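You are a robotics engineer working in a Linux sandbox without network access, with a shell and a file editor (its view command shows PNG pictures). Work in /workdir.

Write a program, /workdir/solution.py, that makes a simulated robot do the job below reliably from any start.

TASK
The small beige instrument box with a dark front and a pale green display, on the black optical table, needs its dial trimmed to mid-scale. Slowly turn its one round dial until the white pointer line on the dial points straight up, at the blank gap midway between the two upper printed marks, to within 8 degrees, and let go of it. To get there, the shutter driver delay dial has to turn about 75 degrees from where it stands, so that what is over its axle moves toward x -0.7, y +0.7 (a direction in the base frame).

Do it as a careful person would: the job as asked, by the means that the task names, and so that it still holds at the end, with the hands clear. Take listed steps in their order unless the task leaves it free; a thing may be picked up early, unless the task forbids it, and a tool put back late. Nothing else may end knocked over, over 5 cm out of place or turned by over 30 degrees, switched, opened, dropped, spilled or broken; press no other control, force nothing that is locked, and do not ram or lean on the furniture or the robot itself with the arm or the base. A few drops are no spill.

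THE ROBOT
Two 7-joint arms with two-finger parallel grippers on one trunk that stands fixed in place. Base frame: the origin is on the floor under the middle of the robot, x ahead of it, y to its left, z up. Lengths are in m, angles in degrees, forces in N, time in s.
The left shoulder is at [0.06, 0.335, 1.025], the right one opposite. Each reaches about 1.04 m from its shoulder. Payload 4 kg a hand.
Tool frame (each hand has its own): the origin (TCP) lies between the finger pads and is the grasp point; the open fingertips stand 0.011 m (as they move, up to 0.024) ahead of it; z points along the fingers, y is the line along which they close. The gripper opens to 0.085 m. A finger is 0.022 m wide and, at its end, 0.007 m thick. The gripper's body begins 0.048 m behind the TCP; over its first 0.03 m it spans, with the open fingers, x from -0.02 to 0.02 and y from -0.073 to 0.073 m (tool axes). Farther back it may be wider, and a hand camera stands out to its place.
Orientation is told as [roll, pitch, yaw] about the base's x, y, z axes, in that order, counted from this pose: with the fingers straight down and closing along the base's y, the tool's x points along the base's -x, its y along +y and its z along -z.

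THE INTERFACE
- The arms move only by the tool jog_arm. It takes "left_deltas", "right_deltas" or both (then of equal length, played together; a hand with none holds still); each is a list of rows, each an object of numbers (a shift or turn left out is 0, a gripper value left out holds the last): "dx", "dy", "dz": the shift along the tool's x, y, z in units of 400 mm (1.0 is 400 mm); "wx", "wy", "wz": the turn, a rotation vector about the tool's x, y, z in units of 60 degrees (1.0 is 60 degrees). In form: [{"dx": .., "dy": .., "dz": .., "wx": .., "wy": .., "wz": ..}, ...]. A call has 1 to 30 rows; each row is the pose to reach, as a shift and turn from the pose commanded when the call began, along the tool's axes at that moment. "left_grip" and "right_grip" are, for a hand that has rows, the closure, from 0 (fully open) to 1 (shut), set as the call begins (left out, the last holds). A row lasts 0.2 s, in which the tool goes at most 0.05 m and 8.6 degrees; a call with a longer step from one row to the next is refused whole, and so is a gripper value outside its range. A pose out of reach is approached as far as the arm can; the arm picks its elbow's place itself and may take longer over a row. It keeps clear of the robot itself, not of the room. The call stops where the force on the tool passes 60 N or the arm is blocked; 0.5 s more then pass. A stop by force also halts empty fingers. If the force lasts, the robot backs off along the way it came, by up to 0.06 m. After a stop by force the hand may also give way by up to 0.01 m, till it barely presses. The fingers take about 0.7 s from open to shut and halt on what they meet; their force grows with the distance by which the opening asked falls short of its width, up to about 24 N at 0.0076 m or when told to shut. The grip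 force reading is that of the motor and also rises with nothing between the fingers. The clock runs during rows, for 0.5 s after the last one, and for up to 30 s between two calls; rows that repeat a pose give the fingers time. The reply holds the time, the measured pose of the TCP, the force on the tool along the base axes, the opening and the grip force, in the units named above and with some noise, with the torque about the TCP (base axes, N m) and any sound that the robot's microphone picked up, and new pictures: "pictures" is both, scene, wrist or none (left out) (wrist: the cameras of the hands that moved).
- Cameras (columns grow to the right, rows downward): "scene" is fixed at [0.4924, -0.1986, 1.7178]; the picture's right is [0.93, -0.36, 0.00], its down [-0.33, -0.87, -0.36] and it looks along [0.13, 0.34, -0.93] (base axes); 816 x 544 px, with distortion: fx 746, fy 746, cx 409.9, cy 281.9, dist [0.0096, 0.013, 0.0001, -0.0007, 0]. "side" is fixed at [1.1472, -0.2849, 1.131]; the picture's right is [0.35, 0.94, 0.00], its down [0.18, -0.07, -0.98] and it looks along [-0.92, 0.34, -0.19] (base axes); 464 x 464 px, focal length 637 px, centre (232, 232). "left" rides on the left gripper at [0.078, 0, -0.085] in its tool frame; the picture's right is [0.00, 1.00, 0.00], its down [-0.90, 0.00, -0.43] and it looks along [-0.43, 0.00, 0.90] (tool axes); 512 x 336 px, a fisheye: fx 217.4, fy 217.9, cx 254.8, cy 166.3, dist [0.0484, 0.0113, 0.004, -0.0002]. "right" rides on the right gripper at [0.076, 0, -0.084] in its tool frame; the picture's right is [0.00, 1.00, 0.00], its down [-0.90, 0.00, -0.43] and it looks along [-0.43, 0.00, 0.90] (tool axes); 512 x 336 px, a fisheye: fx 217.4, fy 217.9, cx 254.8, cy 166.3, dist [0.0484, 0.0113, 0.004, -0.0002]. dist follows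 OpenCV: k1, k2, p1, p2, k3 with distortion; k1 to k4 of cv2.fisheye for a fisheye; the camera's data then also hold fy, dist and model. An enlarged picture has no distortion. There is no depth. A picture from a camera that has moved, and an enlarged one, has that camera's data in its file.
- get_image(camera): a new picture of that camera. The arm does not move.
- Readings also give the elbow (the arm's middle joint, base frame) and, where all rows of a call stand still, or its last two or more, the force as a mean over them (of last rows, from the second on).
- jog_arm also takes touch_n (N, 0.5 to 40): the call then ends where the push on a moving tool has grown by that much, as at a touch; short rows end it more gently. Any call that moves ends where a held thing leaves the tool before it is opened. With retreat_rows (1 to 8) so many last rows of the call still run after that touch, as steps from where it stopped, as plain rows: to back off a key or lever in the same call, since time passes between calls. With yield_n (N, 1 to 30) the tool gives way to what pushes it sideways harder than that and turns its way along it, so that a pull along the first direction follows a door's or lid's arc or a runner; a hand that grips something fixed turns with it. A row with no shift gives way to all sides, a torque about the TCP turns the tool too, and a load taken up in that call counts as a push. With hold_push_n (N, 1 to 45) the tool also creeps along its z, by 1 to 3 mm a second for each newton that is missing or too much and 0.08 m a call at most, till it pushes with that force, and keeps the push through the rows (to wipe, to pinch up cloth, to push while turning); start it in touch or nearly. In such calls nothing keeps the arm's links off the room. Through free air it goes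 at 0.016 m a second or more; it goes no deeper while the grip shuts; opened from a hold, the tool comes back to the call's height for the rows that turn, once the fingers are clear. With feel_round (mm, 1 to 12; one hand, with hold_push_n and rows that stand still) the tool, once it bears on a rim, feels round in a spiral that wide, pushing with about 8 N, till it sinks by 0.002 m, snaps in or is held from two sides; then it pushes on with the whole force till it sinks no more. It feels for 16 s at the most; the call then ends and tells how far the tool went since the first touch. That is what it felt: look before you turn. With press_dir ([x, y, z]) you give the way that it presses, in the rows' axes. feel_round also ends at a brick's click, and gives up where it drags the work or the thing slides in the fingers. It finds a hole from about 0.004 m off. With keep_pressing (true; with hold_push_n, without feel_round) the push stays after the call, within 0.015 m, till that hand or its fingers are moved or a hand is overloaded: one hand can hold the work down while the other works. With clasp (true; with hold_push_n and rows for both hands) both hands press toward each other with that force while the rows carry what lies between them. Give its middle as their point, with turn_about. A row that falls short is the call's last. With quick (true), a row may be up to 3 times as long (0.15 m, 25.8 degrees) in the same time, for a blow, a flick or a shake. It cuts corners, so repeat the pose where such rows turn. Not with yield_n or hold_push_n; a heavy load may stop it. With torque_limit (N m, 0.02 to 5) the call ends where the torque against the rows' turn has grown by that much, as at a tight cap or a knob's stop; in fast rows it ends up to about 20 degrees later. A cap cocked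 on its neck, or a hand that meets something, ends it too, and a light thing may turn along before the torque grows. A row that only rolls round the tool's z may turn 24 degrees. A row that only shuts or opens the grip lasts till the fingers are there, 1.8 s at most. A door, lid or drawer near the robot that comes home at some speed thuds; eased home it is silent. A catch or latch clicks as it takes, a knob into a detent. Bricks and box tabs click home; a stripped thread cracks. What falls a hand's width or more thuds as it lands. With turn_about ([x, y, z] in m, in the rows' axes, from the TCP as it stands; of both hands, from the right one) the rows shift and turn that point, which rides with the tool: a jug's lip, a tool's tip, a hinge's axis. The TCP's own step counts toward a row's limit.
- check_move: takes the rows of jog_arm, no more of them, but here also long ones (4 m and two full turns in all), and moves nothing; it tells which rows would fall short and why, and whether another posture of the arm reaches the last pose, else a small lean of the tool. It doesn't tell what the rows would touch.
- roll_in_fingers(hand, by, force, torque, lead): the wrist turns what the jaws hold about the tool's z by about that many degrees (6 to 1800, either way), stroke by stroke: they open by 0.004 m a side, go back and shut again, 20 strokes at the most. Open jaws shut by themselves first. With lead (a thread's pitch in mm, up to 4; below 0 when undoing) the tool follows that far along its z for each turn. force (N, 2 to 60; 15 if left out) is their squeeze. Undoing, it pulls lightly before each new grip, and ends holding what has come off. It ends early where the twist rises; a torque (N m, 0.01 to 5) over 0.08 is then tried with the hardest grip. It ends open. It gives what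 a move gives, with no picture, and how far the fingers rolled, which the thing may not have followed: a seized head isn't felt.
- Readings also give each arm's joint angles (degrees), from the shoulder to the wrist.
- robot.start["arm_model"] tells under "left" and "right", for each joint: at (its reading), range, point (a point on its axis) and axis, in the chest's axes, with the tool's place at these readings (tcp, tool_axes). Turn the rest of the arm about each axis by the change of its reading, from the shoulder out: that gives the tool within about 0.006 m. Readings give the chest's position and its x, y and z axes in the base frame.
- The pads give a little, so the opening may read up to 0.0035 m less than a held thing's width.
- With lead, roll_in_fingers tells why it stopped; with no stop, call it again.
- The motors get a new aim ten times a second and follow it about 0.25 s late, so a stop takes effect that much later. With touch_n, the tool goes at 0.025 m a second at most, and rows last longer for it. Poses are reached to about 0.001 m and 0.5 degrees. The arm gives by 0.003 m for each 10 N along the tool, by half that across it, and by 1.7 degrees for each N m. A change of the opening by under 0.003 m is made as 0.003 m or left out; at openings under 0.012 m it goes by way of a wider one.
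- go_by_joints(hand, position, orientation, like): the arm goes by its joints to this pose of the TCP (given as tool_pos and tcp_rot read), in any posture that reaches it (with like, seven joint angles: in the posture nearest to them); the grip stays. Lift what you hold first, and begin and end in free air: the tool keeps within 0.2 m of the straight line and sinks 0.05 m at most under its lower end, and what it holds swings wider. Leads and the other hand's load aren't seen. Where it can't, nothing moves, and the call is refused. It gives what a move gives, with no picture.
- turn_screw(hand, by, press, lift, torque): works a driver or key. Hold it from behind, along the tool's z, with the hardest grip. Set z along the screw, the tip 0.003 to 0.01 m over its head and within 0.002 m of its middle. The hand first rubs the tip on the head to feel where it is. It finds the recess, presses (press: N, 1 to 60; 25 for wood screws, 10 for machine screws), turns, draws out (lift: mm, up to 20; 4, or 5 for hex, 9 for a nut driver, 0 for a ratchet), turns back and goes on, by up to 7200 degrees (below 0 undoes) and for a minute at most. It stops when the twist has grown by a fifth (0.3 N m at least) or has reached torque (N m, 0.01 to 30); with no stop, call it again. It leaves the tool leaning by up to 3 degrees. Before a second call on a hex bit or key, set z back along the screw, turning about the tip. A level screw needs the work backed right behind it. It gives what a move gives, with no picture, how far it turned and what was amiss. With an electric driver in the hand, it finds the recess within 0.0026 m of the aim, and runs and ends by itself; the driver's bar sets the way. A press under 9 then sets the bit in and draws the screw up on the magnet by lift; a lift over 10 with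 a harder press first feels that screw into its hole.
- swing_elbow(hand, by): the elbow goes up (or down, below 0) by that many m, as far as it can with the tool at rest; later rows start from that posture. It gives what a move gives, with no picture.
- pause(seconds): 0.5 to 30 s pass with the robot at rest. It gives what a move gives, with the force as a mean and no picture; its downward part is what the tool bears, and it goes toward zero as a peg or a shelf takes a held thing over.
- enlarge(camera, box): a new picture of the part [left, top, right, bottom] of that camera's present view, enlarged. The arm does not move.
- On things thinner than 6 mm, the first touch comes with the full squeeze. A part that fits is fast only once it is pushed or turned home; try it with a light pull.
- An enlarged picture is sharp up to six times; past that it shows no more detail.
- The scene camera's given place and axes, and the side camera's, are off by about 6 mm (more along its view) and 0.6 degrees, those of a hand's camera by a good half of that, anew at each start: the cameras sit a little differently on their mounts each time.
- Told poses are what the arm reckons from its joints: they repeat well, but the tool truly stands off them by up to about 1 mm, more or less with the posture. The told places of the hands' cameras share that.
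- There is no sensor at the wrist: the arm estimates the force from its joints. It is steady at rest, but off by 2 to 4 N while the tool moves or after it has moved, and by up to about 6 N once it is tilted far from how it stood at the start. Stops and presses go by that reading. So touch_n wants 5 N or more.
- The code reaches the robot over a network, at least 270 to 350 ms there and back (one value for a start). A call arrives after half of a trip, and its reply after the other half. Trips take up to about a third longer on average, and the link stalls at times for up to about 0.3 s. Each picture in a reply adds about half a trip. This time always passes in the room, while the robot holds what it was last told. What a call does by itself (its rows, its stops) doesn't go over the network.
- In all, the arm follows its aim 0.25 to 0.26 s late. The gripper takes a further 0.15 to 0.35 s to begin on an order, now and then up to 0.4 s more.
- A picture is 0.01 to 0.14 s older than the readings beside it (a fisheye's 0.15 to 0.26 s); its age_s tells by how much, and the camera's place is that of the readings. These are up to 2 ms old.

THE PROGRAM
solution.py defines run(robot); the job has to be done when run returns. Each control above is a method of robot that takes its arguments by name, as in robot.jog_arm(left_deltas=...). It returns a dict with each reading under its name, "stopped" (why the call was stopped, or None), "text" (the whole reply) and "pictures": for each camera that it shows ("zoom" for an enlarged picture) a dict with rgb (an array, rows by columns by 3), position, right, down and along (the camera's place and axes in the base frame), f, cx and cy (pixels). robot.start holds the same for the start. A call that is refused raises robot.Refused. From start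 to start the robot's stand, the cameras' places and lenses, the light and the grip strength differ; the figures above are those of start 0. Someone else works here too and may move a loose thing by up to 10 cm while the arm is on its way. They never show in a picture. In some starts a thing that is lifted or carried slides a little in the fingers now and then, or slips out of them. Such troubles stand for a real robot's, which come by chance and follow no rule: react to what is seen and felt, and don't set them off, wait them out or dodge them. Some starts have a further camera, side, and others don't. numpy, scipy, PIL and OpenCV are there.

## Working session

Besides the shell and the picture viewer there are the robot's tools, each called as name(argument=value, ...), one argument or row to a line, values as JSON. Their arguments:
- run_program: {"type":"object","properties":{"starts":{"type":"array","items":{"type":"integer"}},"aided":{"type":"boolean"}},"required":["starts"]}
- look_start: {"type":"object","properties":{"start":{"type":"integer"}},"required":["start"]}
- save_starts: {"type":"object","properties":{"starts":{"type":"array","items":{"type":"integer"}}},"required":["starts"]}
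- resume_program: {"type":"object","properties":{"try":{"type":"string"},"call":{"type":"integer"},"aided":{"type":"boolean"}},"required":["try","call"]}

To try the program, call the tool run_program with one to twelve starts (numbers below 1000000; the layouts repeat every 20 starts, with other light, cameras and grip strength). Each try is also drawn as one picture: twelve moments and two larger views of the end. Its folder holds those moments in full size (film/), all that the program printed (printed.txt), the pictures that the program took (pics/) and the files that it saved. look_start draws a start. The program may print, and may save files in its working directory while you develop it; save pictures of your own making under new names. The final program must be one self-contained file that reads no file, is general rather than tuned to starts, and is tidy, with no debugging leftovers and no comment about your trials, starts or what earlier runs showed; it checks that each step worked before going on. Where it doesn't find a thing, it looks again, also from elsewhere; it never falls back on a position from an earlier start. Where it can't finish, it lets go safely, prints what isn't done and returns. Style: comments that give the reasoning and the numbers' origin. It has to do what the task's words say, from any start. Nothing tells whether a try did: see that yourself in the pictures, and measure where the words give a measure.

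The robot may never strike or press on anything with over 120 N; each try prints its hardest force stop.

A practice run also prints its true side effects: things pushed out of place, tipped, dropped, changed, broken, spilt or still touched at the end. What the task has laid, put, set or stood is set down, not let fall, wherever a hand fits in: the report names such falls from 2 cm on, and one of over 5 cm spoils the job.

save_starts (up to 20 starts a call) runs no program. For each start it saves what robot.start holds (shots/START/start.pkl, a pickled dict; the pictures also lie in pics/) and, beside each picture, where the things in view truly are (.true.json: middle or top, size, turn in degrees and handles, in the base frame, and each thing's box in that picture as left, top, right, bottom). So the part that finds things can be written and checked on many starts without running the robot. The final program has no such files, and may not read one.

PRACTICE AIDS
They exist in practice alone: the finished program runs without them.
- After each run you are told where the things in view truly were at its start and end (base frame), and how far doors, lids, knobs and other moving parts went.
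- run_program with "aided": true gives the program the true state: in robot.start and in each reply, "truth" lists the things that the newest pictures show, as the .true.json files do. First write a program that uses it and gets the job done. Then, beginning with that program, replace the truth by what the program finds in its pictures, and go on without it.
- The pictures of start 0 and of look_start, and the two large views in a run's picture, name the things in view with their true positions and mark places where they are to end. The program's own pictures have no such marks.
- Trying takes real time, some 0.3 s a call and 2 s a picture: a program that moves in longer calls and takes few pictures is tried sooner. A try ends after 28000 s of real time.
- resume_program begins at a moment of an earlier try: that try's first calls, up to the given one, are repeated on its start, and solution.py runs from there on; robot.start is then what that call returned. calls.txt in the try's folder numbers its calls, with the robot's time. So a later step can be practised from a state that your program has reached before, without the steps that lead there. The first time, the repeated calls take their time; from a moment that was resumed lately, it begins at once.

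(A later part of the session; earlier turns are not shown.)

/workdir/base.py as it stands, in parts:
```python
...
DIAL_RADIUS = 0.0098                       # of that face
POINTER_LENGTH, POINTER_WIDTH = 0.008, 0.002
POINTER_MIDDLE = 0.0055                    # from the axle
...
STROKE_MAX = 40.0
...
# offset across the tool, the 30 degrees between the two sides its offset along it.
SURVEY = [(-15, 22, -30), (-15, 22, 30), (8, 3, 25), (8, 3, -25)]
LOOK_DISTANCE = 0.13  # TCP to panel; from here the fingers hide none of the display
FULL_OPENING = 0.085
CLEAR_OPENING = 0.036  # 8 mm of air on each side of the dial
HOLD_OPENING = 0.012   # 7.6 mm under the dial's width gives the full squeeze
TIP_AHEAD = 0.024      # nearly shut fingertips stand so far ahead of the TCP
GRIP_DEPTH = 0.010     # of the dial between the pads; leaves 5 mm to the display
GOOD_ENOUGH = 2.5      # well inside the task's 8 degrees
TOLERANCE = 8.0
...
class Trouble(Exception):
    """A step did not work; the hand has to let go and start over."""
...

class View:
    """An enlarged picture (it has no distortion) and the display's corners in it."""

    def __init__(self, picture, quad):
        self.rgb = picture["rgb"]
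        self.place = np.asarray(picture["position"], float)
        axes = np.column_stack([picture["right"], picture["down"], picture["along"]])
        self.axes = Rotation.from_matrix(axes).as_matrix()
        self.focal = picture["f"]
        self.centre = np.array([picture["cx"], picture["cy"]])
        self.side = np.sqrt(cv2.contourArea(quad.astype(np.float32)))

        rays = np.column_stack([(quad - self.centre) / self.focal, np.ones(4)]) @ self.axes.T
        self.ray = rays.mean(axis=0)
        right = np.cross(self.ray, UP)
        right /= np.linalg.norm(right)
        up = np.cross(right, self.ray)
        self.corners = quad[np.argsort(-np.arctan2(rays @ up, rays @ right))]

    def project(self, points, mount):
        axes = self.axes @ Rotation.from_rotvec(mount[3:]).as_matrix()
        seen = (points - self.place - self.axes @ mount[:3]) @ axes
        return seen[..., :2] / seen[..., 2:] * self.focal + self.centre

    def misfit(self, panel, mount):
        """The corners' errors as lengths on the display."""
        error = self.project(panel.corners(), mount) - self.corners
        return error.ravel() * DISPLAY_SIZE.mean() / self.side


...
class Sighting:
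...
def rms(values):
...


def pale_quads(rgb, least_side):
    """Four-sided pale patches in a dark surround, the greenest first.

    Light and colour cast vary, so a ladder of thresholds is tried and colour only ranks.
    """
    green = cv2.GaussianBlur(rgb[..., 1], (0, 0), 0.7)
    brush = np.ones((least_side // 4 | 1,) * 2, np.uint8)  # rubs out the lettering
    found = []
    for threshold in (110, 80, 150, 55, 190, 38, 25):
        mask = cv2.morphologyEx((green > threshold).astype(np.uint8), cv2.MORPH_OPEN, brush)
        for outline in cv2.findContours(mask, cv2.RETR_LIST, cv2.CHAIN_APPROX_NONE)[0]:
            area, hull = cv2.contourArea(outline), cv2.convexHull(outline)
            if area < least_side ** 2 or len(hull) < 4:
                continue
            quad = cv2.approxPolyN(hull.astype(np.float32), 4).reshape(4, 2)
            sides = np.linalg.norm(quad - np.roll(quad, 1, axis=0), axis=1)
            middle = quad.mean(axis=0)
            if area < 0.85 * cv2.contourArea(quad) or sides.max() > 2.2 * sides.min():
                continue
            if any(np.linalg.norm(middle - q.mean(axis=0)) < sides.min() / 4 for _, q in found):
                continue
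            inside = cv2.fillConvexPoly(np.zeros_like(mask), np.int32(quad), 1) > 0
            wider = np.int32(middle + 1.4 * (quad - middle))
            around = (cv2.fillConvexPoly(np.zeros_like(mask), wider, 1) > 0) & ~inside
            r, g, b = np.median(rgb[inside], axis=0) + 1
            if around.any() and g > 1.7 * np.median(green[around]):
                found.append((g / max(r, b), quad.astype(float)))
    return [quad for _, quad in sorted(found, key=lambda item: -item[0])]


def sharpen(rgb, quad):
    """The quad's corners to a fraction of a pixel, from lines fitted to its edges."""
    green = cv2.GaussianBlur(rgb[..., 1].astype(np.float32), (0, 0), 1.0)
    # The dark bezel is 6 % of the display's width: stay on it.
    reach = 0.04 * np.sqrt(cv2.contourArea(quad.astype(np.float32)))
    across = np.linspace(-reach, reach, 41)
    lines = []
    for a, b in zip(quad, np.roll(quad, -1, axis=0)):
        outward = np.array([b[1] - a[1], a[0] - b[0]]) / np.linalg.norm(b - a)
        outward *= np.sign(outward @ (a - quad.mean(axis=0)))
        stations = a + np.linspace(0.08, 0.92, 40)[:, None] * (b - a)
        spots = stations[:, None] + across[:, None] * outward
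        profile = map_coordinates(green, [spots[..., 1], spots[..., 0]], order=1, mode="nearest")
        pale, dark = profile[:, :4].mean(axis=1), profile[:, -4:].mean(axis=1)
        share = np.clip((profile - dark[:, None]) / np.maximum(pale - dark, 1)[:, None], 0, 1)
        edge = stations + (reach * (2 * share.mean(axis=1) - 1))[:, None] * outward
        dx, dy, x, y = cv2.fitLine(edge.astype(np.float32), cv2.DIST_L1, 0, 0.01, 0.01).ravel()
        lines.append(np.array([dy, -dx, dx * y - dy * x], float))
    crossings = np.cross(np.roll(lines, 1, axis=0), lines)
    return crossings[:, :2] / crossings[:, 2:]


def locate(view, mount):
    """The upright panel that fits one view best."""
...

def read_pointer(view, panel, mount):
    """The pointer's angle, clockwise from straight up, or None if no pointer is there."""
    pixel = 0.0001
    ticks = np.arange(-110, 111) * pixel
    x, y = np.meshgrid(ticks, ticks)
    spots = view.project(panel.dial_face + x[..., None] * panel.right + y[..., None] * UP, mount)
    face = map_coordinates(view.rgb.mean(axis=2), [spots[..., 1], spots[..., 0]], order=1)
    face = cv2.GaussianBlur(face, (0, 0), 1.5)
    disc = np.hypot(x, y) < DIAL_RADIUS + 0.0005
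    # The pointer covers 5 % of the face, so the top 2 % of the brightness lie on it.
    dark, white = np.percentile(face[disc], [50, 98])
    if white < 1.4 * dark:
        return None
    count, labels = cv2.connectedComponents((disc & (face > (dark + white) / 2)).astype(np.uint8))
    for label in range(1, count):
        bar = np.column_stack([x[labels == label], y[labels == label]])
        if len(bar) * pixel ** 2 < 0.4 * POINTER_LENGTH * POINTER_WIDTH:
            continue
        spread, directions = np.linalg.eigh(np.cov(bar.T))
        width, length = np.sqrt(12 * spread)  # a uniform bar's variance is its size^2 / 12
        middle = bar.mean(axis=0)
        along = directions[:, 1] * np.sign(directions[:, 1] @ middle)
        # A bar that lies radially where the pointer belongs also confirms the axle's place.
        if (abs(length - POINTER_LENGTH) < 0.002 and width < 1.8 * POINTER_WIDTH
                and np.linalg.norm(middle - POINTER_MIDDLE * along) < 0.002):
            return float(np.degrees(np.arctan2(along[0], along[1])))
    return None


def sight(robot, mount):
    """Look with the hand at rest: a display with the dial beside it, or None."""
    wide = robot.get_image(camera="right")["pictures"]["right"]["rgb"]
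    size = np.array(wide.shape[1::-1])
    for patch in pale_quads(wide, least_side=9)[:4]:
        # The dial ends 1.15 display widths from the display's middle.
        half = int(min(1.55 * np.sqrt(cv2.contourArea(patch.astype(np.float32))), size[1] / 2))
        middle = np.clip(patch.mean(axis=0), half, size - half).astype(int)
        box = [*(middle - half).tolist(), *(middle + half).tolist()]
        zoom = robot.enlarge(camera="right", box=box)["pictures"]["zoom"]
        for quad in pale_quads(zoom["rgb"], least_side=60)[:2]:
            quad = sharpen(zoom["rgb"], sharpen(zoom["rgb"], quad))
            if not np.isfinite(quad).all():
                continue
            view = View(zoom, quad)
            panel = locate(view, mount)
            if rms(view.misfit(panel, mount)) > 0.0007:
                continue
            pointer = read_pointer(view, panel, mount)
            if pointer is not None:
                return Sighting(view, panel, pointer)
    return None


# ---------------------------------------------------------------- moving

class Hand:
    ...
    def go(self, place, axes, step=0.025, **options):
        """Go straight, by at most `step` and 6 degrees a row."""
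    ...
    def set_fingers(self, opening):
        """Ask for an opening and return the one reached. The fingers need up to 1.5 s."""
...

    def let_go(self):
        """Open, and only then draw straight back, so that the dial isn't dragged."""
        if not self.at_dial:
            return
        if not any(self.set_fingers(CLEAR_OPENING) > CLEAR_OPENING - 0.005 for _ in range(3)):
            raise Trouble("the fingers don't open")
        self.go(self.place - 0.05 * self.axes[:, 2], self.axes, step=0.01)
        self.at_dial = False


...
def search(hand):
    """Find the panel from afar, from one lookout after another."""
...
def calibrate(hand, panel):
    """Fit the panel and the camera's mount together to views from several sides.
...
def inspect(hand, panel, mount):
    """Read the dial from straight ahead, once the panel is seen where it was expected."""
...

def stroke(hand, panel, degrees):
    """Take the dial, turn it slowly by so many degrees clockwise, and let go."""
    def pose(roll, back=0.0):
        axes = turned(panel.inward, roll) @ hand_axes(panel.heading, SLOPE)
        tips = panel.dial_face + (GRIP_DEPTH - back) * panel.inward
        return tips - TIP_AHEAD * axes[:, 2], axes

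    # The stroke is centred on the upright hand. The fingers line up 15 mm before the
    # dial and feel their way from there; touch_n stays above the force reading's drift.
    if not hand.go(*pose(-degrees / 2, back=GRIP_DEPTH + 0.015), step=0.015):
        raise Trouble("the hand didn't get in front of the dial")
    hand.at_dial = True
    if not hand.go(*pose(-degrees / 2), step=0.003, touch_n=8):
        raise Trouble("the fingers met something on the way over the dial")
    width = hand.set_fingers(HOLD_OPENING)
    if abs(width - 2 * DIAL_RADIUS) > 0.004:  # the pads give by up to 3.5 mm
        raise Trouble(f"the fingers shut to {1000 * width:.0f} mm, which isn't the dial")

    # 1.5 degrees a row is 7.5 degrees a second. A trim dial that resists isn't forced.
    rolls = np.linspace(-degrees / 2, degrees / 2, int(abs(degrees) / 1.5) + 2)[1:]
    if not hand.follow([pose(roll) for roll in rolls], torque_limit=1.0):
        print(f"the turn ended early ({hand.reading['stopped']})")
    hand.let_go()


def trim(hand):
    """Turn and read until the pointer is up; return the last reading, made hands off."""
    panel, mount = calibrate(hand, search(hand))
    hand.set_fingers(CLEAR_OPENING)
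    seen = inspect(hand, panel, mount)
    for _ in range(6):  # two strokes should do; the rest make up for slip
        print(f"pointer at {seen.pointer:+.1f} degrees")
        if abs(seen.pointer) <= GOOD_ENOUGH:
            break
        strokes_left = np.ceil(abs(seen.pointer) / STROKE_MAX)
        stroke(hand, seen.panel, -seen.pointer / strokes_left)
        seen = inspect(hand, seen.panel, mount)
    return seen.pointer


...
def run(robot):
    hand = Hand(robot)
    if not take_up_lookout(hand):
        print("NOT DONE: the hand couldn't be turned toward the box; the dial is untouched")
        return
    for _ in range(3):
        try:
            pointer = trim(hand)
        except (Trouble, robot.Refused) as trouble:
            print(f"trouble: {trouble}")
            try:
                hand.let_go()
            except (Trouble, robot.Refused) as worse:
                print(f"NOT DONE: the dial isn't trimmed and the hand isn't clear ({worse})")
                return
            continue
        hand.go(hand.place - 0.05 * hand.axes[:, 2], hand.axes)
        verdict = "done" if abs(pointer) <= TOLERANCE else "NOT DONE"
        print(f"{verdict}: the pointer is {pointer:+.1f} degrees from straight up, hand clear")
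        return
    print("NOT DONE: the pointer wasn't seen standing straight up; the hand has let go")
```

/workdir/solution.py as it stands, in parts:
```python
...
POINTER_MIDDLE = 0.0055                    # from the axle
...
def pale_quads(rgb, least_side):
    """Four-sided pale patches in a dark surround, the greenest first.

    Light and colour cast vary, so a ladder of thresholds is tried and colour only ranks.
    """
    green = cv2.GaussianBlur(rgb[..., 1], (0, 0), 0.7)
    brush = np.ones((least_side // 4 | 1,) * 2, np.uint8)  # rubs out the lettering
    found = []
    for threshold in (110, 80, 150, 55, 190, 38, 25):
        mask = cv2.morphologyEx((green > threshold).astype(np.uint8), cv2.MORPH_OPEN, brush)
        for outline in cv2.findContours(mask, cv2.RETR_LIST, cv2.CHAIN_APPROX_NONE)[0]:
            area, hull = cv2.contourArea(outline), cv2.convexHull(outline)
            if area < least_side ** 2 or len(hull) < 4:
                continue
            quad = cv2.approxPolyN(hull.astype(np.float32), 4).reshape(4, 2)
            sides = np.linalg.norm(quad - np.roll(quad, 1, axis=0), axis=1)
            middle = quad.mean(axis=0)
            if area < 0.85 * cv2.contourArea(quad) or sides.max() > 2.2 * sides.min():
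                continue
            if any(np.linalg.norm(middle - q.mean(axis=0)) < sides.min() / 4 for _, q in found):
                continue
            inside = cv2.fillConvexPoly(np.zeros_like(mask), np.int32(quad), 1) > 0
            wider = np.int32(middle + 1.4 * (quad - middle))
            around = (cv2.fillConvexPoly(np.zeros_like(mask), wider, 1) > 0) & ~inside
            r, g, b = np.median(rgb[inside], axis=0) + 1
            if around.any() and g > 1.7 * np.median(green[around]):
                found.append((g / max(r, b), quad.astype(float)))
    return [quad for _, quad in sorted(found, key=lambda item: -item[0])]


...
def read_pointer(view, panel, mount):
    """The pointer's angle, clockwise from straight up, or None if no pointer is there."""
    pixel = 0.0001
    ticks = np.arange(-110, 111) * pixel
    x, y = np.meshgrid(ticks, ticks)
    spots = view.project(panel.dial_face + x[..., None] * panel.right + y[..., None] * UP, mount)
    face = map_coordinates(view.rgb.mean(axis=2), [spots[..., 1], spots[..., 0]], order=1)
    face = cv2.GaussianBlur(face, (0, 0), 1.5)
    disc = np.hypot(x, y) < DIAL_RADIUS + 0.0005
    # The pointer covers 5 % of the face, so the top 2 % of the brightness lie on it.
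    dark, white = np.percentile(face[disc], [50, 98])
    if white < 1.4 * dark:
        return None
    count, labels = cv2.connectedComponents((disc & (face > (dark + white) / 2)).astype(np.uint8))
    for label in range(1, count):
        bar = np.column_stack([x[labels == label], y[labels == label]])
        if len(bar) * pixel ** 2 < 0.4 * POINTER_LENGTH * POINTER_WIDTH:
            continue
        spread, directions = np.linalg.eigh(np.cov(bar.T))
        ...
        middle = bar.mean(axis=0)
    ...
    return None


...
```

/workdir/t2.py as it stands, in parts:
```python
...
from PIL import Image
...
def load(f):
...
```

```bash
cd /workdir; python3 - <<'E'
s=open('base.py').read()
def rep(a,b):
    global s
    assert s.count(a)==1,a
    s=s.replace(a,b)

rep('''class View:
    """An enlarged picture (it has no distortion) and the display's corners in it."""

    def __init__(self, picture, quad):
        self.rgb = picture["rgb"]
        self.place = np.asarray(picture["position"], float)
        axes = np.column_stack([picture["right"], picture["down"], picture["along"]])
        self.axes = Rotation.from_matrix(axes).as_matrix()
        self.focal = picture["f"]
        self.centre = np.array([picture["cx"], picture["cy"]])
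        self.side = np.sqrt(cv2.contourArea(quad.astype(np.float32)))

''','''class Shot:
    """A picture with its camera taken as a pinhole, which is exact for an enlarged one."""

    def __init__(self, picture):
        self.rgb = picture["rgb"]
        self.place = np.asarray(picture["position"], float)
        axes = np.column_stack([picture["right"], picture["down"], picture["along"]])
        self.axes = Rotation.from_matrix(axes).as_matrix()
        self.focal = picture["f"]
        self.centre = np.array([picture["cx"], picture["cy"]])

    def project(self, points, mount):
        axes = self.axes @ Rotation.from_rotvec(mount[3:]).as_matrix()
        seen = (points - self.place - self.axes @ mount[:3]) @ axes
        return seen[..., :2] / seen[..., 2:] * self.focal + self.centre


class View(Shot):
    """An enlarged picture and the display's corners in it, clockwise from top left."""

    def __init__(self, picture, quad):
        super().__init__(picture)
        self.side = side_of(quad)
''')
rep('''        self.corners = quad[np.argsort(-np.arctan2(rays @ up, rays @ right))]

    def project(self, points, mount):
        axes = self.axes @ Rotation.from_rotvec(mount[3:]).as_matrix()
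        seen = (points - self.place - self.axes @ mount[:3]) @ axes
        return seen[..., :2] / seen[..., 2:] * self.focal + self.centre
''','''        self.corners = quad[np.argsort(-np.arctan2(rays @ up, rays @ right))]
''')
rep('''def pale_quads(''','''def side_of(quad):
    return np.sqrt(cv2.contourArea(quad.astype(np.float32)))


def pale_quads(''')
rep("reach = 0.04 * np.sqrt(cv2.contourArea(quad.astype(np.float32)))","reach = 0.04 * side_of(quad)")
rep("def read_pointer(view, panel, mount):","def read_pointer(shot, panel, mount):")
rep("spots = view.project(panel.dial_face + x","spots = shot.project(panel.dial_face + x")
rep("map_coordinates(view.rgb.mean","map_coordinates(shot.rgb.mean")
a=s.index('def sight(');b=s.index('# ---------------------------------------------------------------- moving')
s=s[:a]+'''def wide_shot(robot):
    return Shot(robot.get_image(camera="right")["pictures"]["right"])


def enlarged(robot, wide, middle, half):
    """The enlarged picture of a square in the wide one, kept within its borders."""
    size = np.array(wide.rgb.shape[1::-1])
    half = int(min(half, size.min() / 2))
    middle = np.clip(middle, half, size - half).astype(int)
    box = [*(middle - half).tolist(), *(middle + half).tolist()]
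    return robot.enlarge(camera="right", box=box)["pictures"]["zoom"]


def recognise(zoom, mount):
    """The display with the dial beside it in an enlarged picture, or None."""
    for quad in pale_quads(zoom["rgb"], least_side=60)[:2]:
        quad = sharpen(zoom["rgb"], sharpen(zoom["rgb"], quad))
        if not np.isfinite(quad).all():
            continue
        view = View(zoom, quad)
        panel = locate(view, mount)
        # The display fits to about 0.1 mm; a patch of another shape or lean does not.
        if rms(view.misfit(panel, mount)) > 0.0007:
            continue
        pointer = read_pointer(view, panel, mount)
        if pointer is not None:
            return Sighting(view, panel, pointer)
    return None


def sight(robot, mount):
    """With the hand at rest, enlarge the likeliest patches until one is the display."""
    wide = wide_shot(robot)
    for patch in pale_quads(wide.rgb, least_side=9)[:4]:
        # The dial ends 1.15 display widths from the display's middle; a slant adds to that.
        seen = recognise(enlarged(robot, wide, patch.mean(axis=0), 1.7 * side_of(patch)), mount)
        if seen:
            return seen
    return None


def dial_is_there(robot, panel, mount):
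    """From between the fingers, which hide the display: is the pointer where it should be?"""
    wide = wide_shot(robot)
    # The dial is then near the picture's middle, where a fisheye is nearly a pinhole.
    zoom = enlarged(robot, wide, wide.project(panel.dial_face, mount), 45)
    return read_pointer(Shot(zoom), panel, mount) is not None


'''+s[b:]
rep('''        self.go(self.place - 0.05 * self.axes[:, 2], self.axes, step=0.01)
        self.at_dial = False
''','''        if not self.back_off() and self.reading["stopped"]:
            raise Trouble(f"stopped while backing off ({self.reading['stopped']})")
        self.at_dial = False
''')
rep('''    def let_go(self):''','''    def back_off(self):
        return self.go(self.place - 0.05 * self.axes[:, 2], self.axes, step=0.01)

    def let_go(self):''')
rep("        hand.go(hand.place - 0.05 * hand.axes[:, 2], hand.axes)\n","        hand.back_off()\n")
rep("def stroke(hand, panel, degrees):","def stroke(hand, panel, mount, degrees):")
rep('''    # The stroke is centred on the upright hand. The fingers line up 15 mm before the
    # dial and feel their way from there; touch_n stays above the force reading's drift.
    if not hand.go(*pose(-degrees / 2, back=GRIP_DEPTH + 0.015), step=0.015):
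        raise Trouble("the hand didn't get in front of the dial")
    hand.at_dial = True
    if not hand.go(''','''    # The stroke is centred on the upright hand. The box is loose, so the fingers feel their
    # way (touch_n above the force reading's drift) and halt 15 mm short for a last look.
    hand.at_dial = True
    if not hand.go(*pose(-degrees / 2, back=GRIP_DEPTH + 0.015), step=0.005, touch_n=10):
        raise Trouble("the hand didn't get in front of the dial")
    if not dial_is_there(hand.robot, panel, mount):
        raise Trouble("the dial isn't in front of the fingers")
    if not hand.go(''')
rep('''    if abs(width - 2 * DIAL_RADIUS) > 0.004:  # the pads give by up to 3.5 mm
''','''    if abs(width - DIAL_WIDTH) > 0.004:  # the pads give by up to 3.5 mm
''')
rep('''POINTER_LENGTH, POINTER_WIDTH =''','''DIAL_WIDTH = 0.0215                        # over the ribs on its side
POINTER_LENGTH, POINTER_WIDTH =''')
rep('''CLEAR_OPENING = 0.036  # 8 mm of air on each side of the dial
HOLD_OPENING = 0.012   # 7.6 mm under the dial's width gives the full squeeze
''','''CLEAR_OPENING = 0.036  # 7 mm of air on each side of the dial
HOLD_OPENING = 0.013   # from 7.6 mm under the dial's width on, the squeeze is full
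''')
rep('''    panel, mount = calibrate(hand, search(hand))
    hand.set_fingers(CLEAR_OPENING)
    seen = inspect(hand, panel, mount)
    for _ in range(6):  # two strokes should do; the rest make up for slip
        print(f"pointer at {seen.pointer:+.1f} degrees")
        if abs(seen.pointer) <= GOOD_ENOUGH:
            break
        strokes_left = np.ceil(abs(seen.pointer) / STROKE_MAX)
        stroke(hand, seen.panel, -seen.pointer / strokes_left)
        seen = inspect(hand, seen.panel, mount)
    return seen.pointer
''','''    if abs(hand.set_fingers(CLEAR_OPENING) - CLEAR_OPENING) > 0.005:
        raise Trouble("the fingers don't take the opening asked")
    panel, mount = calibrate(hand, search(hand))
    seen = inspect(hand, panel, mount)
    # Two strokes should do. The rest make up for slip, or for a detent at a printed mark,
    # which may draw the dial on by a few degrees once it is let go.
    for _ in range(6):
        before = seen.pointer
        if abs(before) <= GOOD_ENOUGH:
            break
        stroke(hand, seen.panel, mount, -before / np.ceil(abs(before) / STROKE_MAX))
        seen = inspect(hand, seen.panel, mount)
        print(f"pointer turned from {before:+.1f} to {seen.pointer:+.1f} degrees")
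        if abs(seen.pointer) > max(TOLERANCE, abs(before) - 2):
            raise Trouble("the dial didn't follow the fingers")
    return seen.pointer
''')
rep("(8, 3, 25), (8, 3, -25)]","(8, 5, 25), (8, 5, -25)]")
open('solution.py','w').write(s)
E
cat > t3.py <<'E'
import glob,numpy as np,cv2,solution as S
from t2 import load
rng=np.random.default_rng(1)
def degrade(rgb,par,zoom):
    gain,cast,blur,noise,gam=par
    a=(rgb/255.)**gam*gain*cast
    a=cv2.GaussianBlur(a,(0,0),blur*(2 if zoom else 1))+rng.normal(size=a.shape)*noise/255
    return np.uint8(np.clip(a,0,1)*255)
n=bad=badw=0;errs=[];rank=[]
for d in sorted(glob.glob('runs/004_start*')):
    fs=sorted(glob.glob(d+'/pics/*.png'))
    for w,z in zip(fs,fs[1:]):
        if not(w.endswith('right.png') and z.endswith('zoom.png')): continue
        W,Z=load(w),load(z);ref=S.recognise(Z,S.TOLD_MOUNT);c=S.pale_quads(W['rgb'],9)[0].mean(0)
        for k in range(12):
            par=(np.exp(rng.uniform(np.log(.35),np.log(1.8))),1+rng.uniform(-.15,.15,3),rng.uniform(.2,1.2),rng.uniform(0,8),rng.uniform(.7,1.3))
            qs=S.pale_quads(degrade(W['rgb'],par,0),9);r=[i for i,q in enumerate(qs) if np.linalg.norm(q.mean(0)-c)<5]
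            rank.append(r[0] if r else 99)
            if not r or r[0]>3: badw+=1;print('wide',w,np.round(np.hstack(par),2),r)
            s=S.recognise({**Z,'rgb':degrade(Z['rgb'],par,1)},S.TOLD_MOUNT);n+=1
            if not s: bad+=1;print('zoom',z,np.round(np.hstack(par),2))
            else: errs.append([abs(s.pointer-ref.pointer),1000*np.linalg.norm(s.panel.dial_face-ref.panel.dial_face)])
print(n,bad,badw,np.percentile(errs,[50,95,100],axis=0),np.unique(rank,return_counts=True))
E
python3 t3.py | tail -40
```

```text
zoom runs/004_start1/pics/005_zoom.png [0.47 0.94 1.14 0.85 0.67 3.59 1.15]
zoom runs/004_start1/pics/005_zoom.png [0.71 0.9  0.93 0.92 0.42 1.29 0.9 ]
zoom runs/004_start1/pics/005_zoom.png [0.82 0.87 0.86 0.87 0.96 4.58 1.04]
zoom runs/004_start1/pics/009_zoom.png [0.86 1.1  0.86 1.03 0.3  7.5  0.95]
zoom runs/004_start1/pics/016_zoom.png [0.45 1.08 0.95 1.15 0.34 6.93 1.22]
zoom runs/004_start1/pics/016_zoom.png [0.42 1.03 0.87 0.96 0.48 2.54 0.93]
zoom runs/004_start1/pics/020_zoom.png [0.65 0.87 0.92 0.9  0.6  1.92 0.85]
zoom runs/004_start1/pics/020_zoom.png [0.72 1.14 0.93 0.85 0.57 1.12 1.2 ]
zoom runs/004_start1/pics/023_zoom.png [0.46 0.9  1.02 0.97 0.65 2.15 0.95]
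zoom runs/004_start1/pics/023_zoom.png [0.66 0.88 1.06 0.86 0.33 3.65 1.17]
zoom runs/004_start1/pics/028_zoom.png [0.77 1.   1.03 1.04 0.31 7.53 1.28]
zoom runs/004_start1/pics/028_zoom.png [0.42 0.99 1.06 0.99 0.8  1.61 0.77]
zoom runs/004_start1/pics/028_zoom.png [0.64 1.12 0.93 1.15 1.18 5.14 1.22]
zoom runs/004_start1/pics/042_zoom.png [0.43 1.15 0.94 0.94 1.19 4.53 0.91]
zoom runs/004_start1/pics/042_zoom.png [1.79 1.05 1.02 0.96 0.23 5.41 0.86]
zoom runs/004_start1/pics/042_zoom.png [0.71 1.14 0.93 1.11 0.42 6.25 1.18]
zoom runs/004_start1/pics/057_zoom.png [0.75 1.03 0.88 1.05 0.39 5.17 0.94]
zoom runs/004_start1/pics/057_zoom.png [0.56 0.87 1.08 1.07 0.43 5.57 0.73]
wide runs/004_start2/pics/004_right.png [1.71 1.14 0.91 0.92 0.65 5.56 1.03] [5]
zoom runs/004_start2/pics/016_zoom.png [0.74 0.97 1.03 1.   0.37 0.79 1.3 ]
zoom runs/004_start2/pics/016_zoom.png [0.51 0.89 1.06 1.09 0.32 6.19 1.25]
wide runs/004_start2/pics/026_right.png [1.73 1.14 1.08 1.13 0.79 3.23 1.03] [4]
zoom runs/004_start2/pics/042_zoom.png [0.47 1.12 1.04 1.15 0.22 0.79 1.  ]
zoom runs/004_start2/pics/042_zoom.png [1.73 1.08 0.86 0.93 0.26 2.69 0.89]
zoom runs/004_start3/pics/005_zoom.png [0.64 0.92 0.9  0.9  0.88 2.08 0.7 ]
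zoom runs/004_start3/pics/005_zoom.png [0.77 1.14 0.91 0.89 0.85 3.77 1.01]
zoom runs/004_start3/pics/012_zoom.png [0.68 1.08 1.11 0.86 0.24 5.93 0.94]
zoom runs/004_start3/pics/016_zoom.png [0.47 0.87 1.14 1.05 0.34 3.61 0.98]
zoom runs/004_start3/pics/016_zoom.png [0.96 0.98 0.88 0.86 0.58 2.06 1.24]
zoom runs/004_start3/pics/023_zoom.png [0.5  1.04 0.99 0.91 0.46 0.68 0.87]
zoom runs/004_start3/pics/023_zoom.png [0.72 1.06 0.92 1.02 0.95 7.09 1.23]
zoom runs/004_start3/pics/028_zoom.png [0.58 1.13 1.13 1.04 1.08 6.57 0.73]
zoom runs/004_start3/pics/028_zoom.png [0.7  0.88 1.06 1.15 0.43 1.32 1.14]
zoom runs/004_start3/pics/042_zoom.png [0.38 0.89 1.12 0.93 0.33 3.23 1.25]
zoom runs/004_start3/pics/042_zoom.png [0.6  1.03 0.99 1.07 0.34 6.29 1.19]
zoom runs/004_start3/pics/042_zoom.png [0.61 1.14 1.1  1.07 1.15 2.97 0.87]
zoom runs/004_start3/pics/056_zoom.png [1.64 1.03 1.02 1.1  0.25 5.06 0.85]
432 50 12 [[0.1252874  0.08004599]
 [0.56073604 0.91757532]
 [1.86066035 4.62757513]] (array([ 0,  1,  2,  3,  4,  5, 99]), array([387,  25,   6,   2,   1,   1,  10]))
```

```bash
cd /workdir; python3 - <<'E'
s=open('solution.py').read()
def rep(a,b):
    global s
    assert s.count(a)==1,a
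    s=s.replace(a,b)
rep("for threshold in (110, 80, 150, 55, 190, 38, 25):","for threshold in np.geomspace(14, 220, 13):")
rep('''            r, g, b = np.median(rgb[inside], axis=0) + 1
            if around.any() and g > 1.7 * np.median(green[around]):
''','''            if not around.any():
                continue
            r, g, b = np.median(rgb[inside], axis=0) + 1
            dark = np.median(green[around])
            # Only a threshold well between the two levels follows the edge, not the shading.
            if g > 1.6 * dark and 0.3 < (threshold - dark) / (g - dark) < 0.7:
''')
rep("pale_quads(wide.rgb, least_side=9)[:4]","pale_quads(wide.rgb, least_side=9)[:8]")
open('solution.py','w').write(s)
E
sed -i 's/r\[0\]>3/r[0]>7/' t3.py; time python3 t3.py | tail -30
```

```text
zoom runs/004_start0/pics/042_zoom.png [1.72 1.   1.08 1.15 0.52 5.99 0.73]
zoom runs/004_start0/pics/056_zoom.png [1.52 0.95 1.02 1.13 0.36 3.13 0.74]
zoom runs/004_start1/pics/042_zoom.png [1.79 1.05 1.02 0.96 0.23 5.41 0.86]
zoom runs/004_start2/pics/042_zoom.png [1.73 1.08 0.86 0.93 0.26 2.69 0.89]
zoom runs/004_start3/pics/056_zoom.png [1.64 1.03 1.02 1.1  0.25 5.06 0.85]
432 5 0 [[0.11809671 0.07311602]
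 [0.57293505 0.79293674]
 [1.1635513  4.61332111]] (array([0, 1, 2, 3, 5]), array([404,  19,   6,   1,   2]))
real	0m43.844s
user	0m42.151s
sys	0m3.960s
```

```bash
cd /workdir; python3 - <<'E'
import numpy as np,cv2,solution as S
from t2 import load
out=[]
for f,g,gam in (('runs/004_start0/pics/056_zoom.png',1,1),('runs/004_start0/pics/056_zoom.png',1.6,.74),('runs/004_start2/pics/042_zoom.png',1.73,.89),('runs/004_start3/pics/056_zoom.png',1.64,.85)):
    Z=load(f);a=np.uint8(np.clip((Z['rgb']/255)**gam*g,0,1)*255);out.append(a)
    qs=S.pale_quads(a,60);print(len(qs))
    for q in qs:
        v=S.View({**Z,'rgb':a},S.sharpen(a,S.sharpen(a,q)));p=S.locate(v,S.TOLD_MOUNT);print(q.mean(0),S.rms(v.misfit(p,S.TOLD_MOUNT)),S.read_pointer(v,p,S.TOLD_MOUNT))
cv2.imwrite('v.png',np.hstack(out)[128:384,:,::-1])
E
```

```text
1
[268.13571167 269.66162872] 6.239671286951861e-05 0.6545833727924869
1
[268.20840073 269.5       ] 7.128735846560085e-05 None
1
[270.89095688 271.5       ] 7.865367512975593e-05 None
1
[267.81464767 278.10161591] 0.00010480074826516219 None
```

View /workdir/v.png

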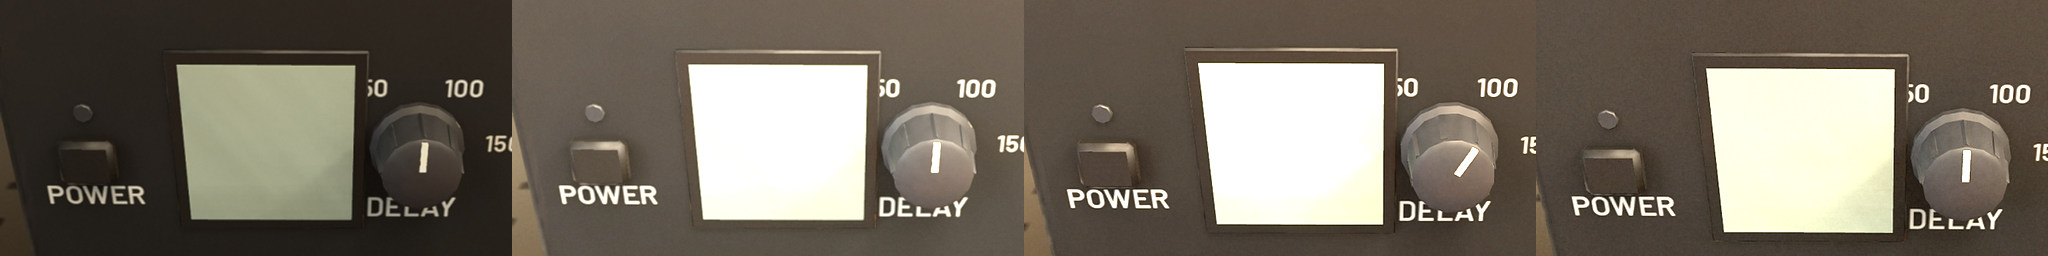

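```bash
cd /workdir; python3 - <<'E'
s=open('solution.py').read()
a=s.index('    count, labels = cv2.connectedComponents((disc');b=s.index('def wide_shot(')
s=s[:a]+'''    # Halfway gives the true outline; the higher cuts part it from a sheen on the dial's rim.
    for cut in (0.5, 0.7, 0.85):
        bright = disc & (face > dark + cut * (white - dark))
        count, labels = cv2.connectedComponents(bright.astype(np.uint8))
        for label in range(1, count):
            angle = pointer_angle(np.column_stack([x[labels == label], y[labels == label]]), pixel)
            if angle is not None:
                return angle
    return None


'''+s[b:]
s=s.replace('''def read_pointer(''','''def pointer_angle(blob, pixel):
    """The angle of a blob (points right of and above the axle) if it is the pointer."""
    if len(blob) * pixel ** 2 < 0.4 * POINTER_LENGTH * POINTER_WIDTH:
        return None
    spread, directions = np.linalg.eigh(np.cov(blob.T))
    width, length = np.sqrt(12 * np.abs(spread))  # a uniform bar's variance is its size^2 / 12
    middle = blob.mean(axis=0)
    along = directions[:, 1] * np.sign(directions[:, 1] @ middle)
    # A bar that lies radially where the pointer belongs also confirms the axle's place.
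    if (abs(length - POINTER_LENGTH) < 0.002 and width < 1.5 * POINTER_WIDTH
            and np.linalg.norm(middle - POINTER_MIDDLE * along) < 0.002):
        return float(np.degrees(np.arctan2(along[0], along[1])))
    return None


def read_pointer(''')
open('solution.py','w').write(s)
E
python3 t3.py | tail -30
```

```text
432 0 0 [[0.11897765 0.07328592]
 [0.57676762 0.82421352]
 [1.30033395 4.61332111]] (array([0, 1, 2, 3, 5]), array([404,  19,   6,   1,   2]))
```

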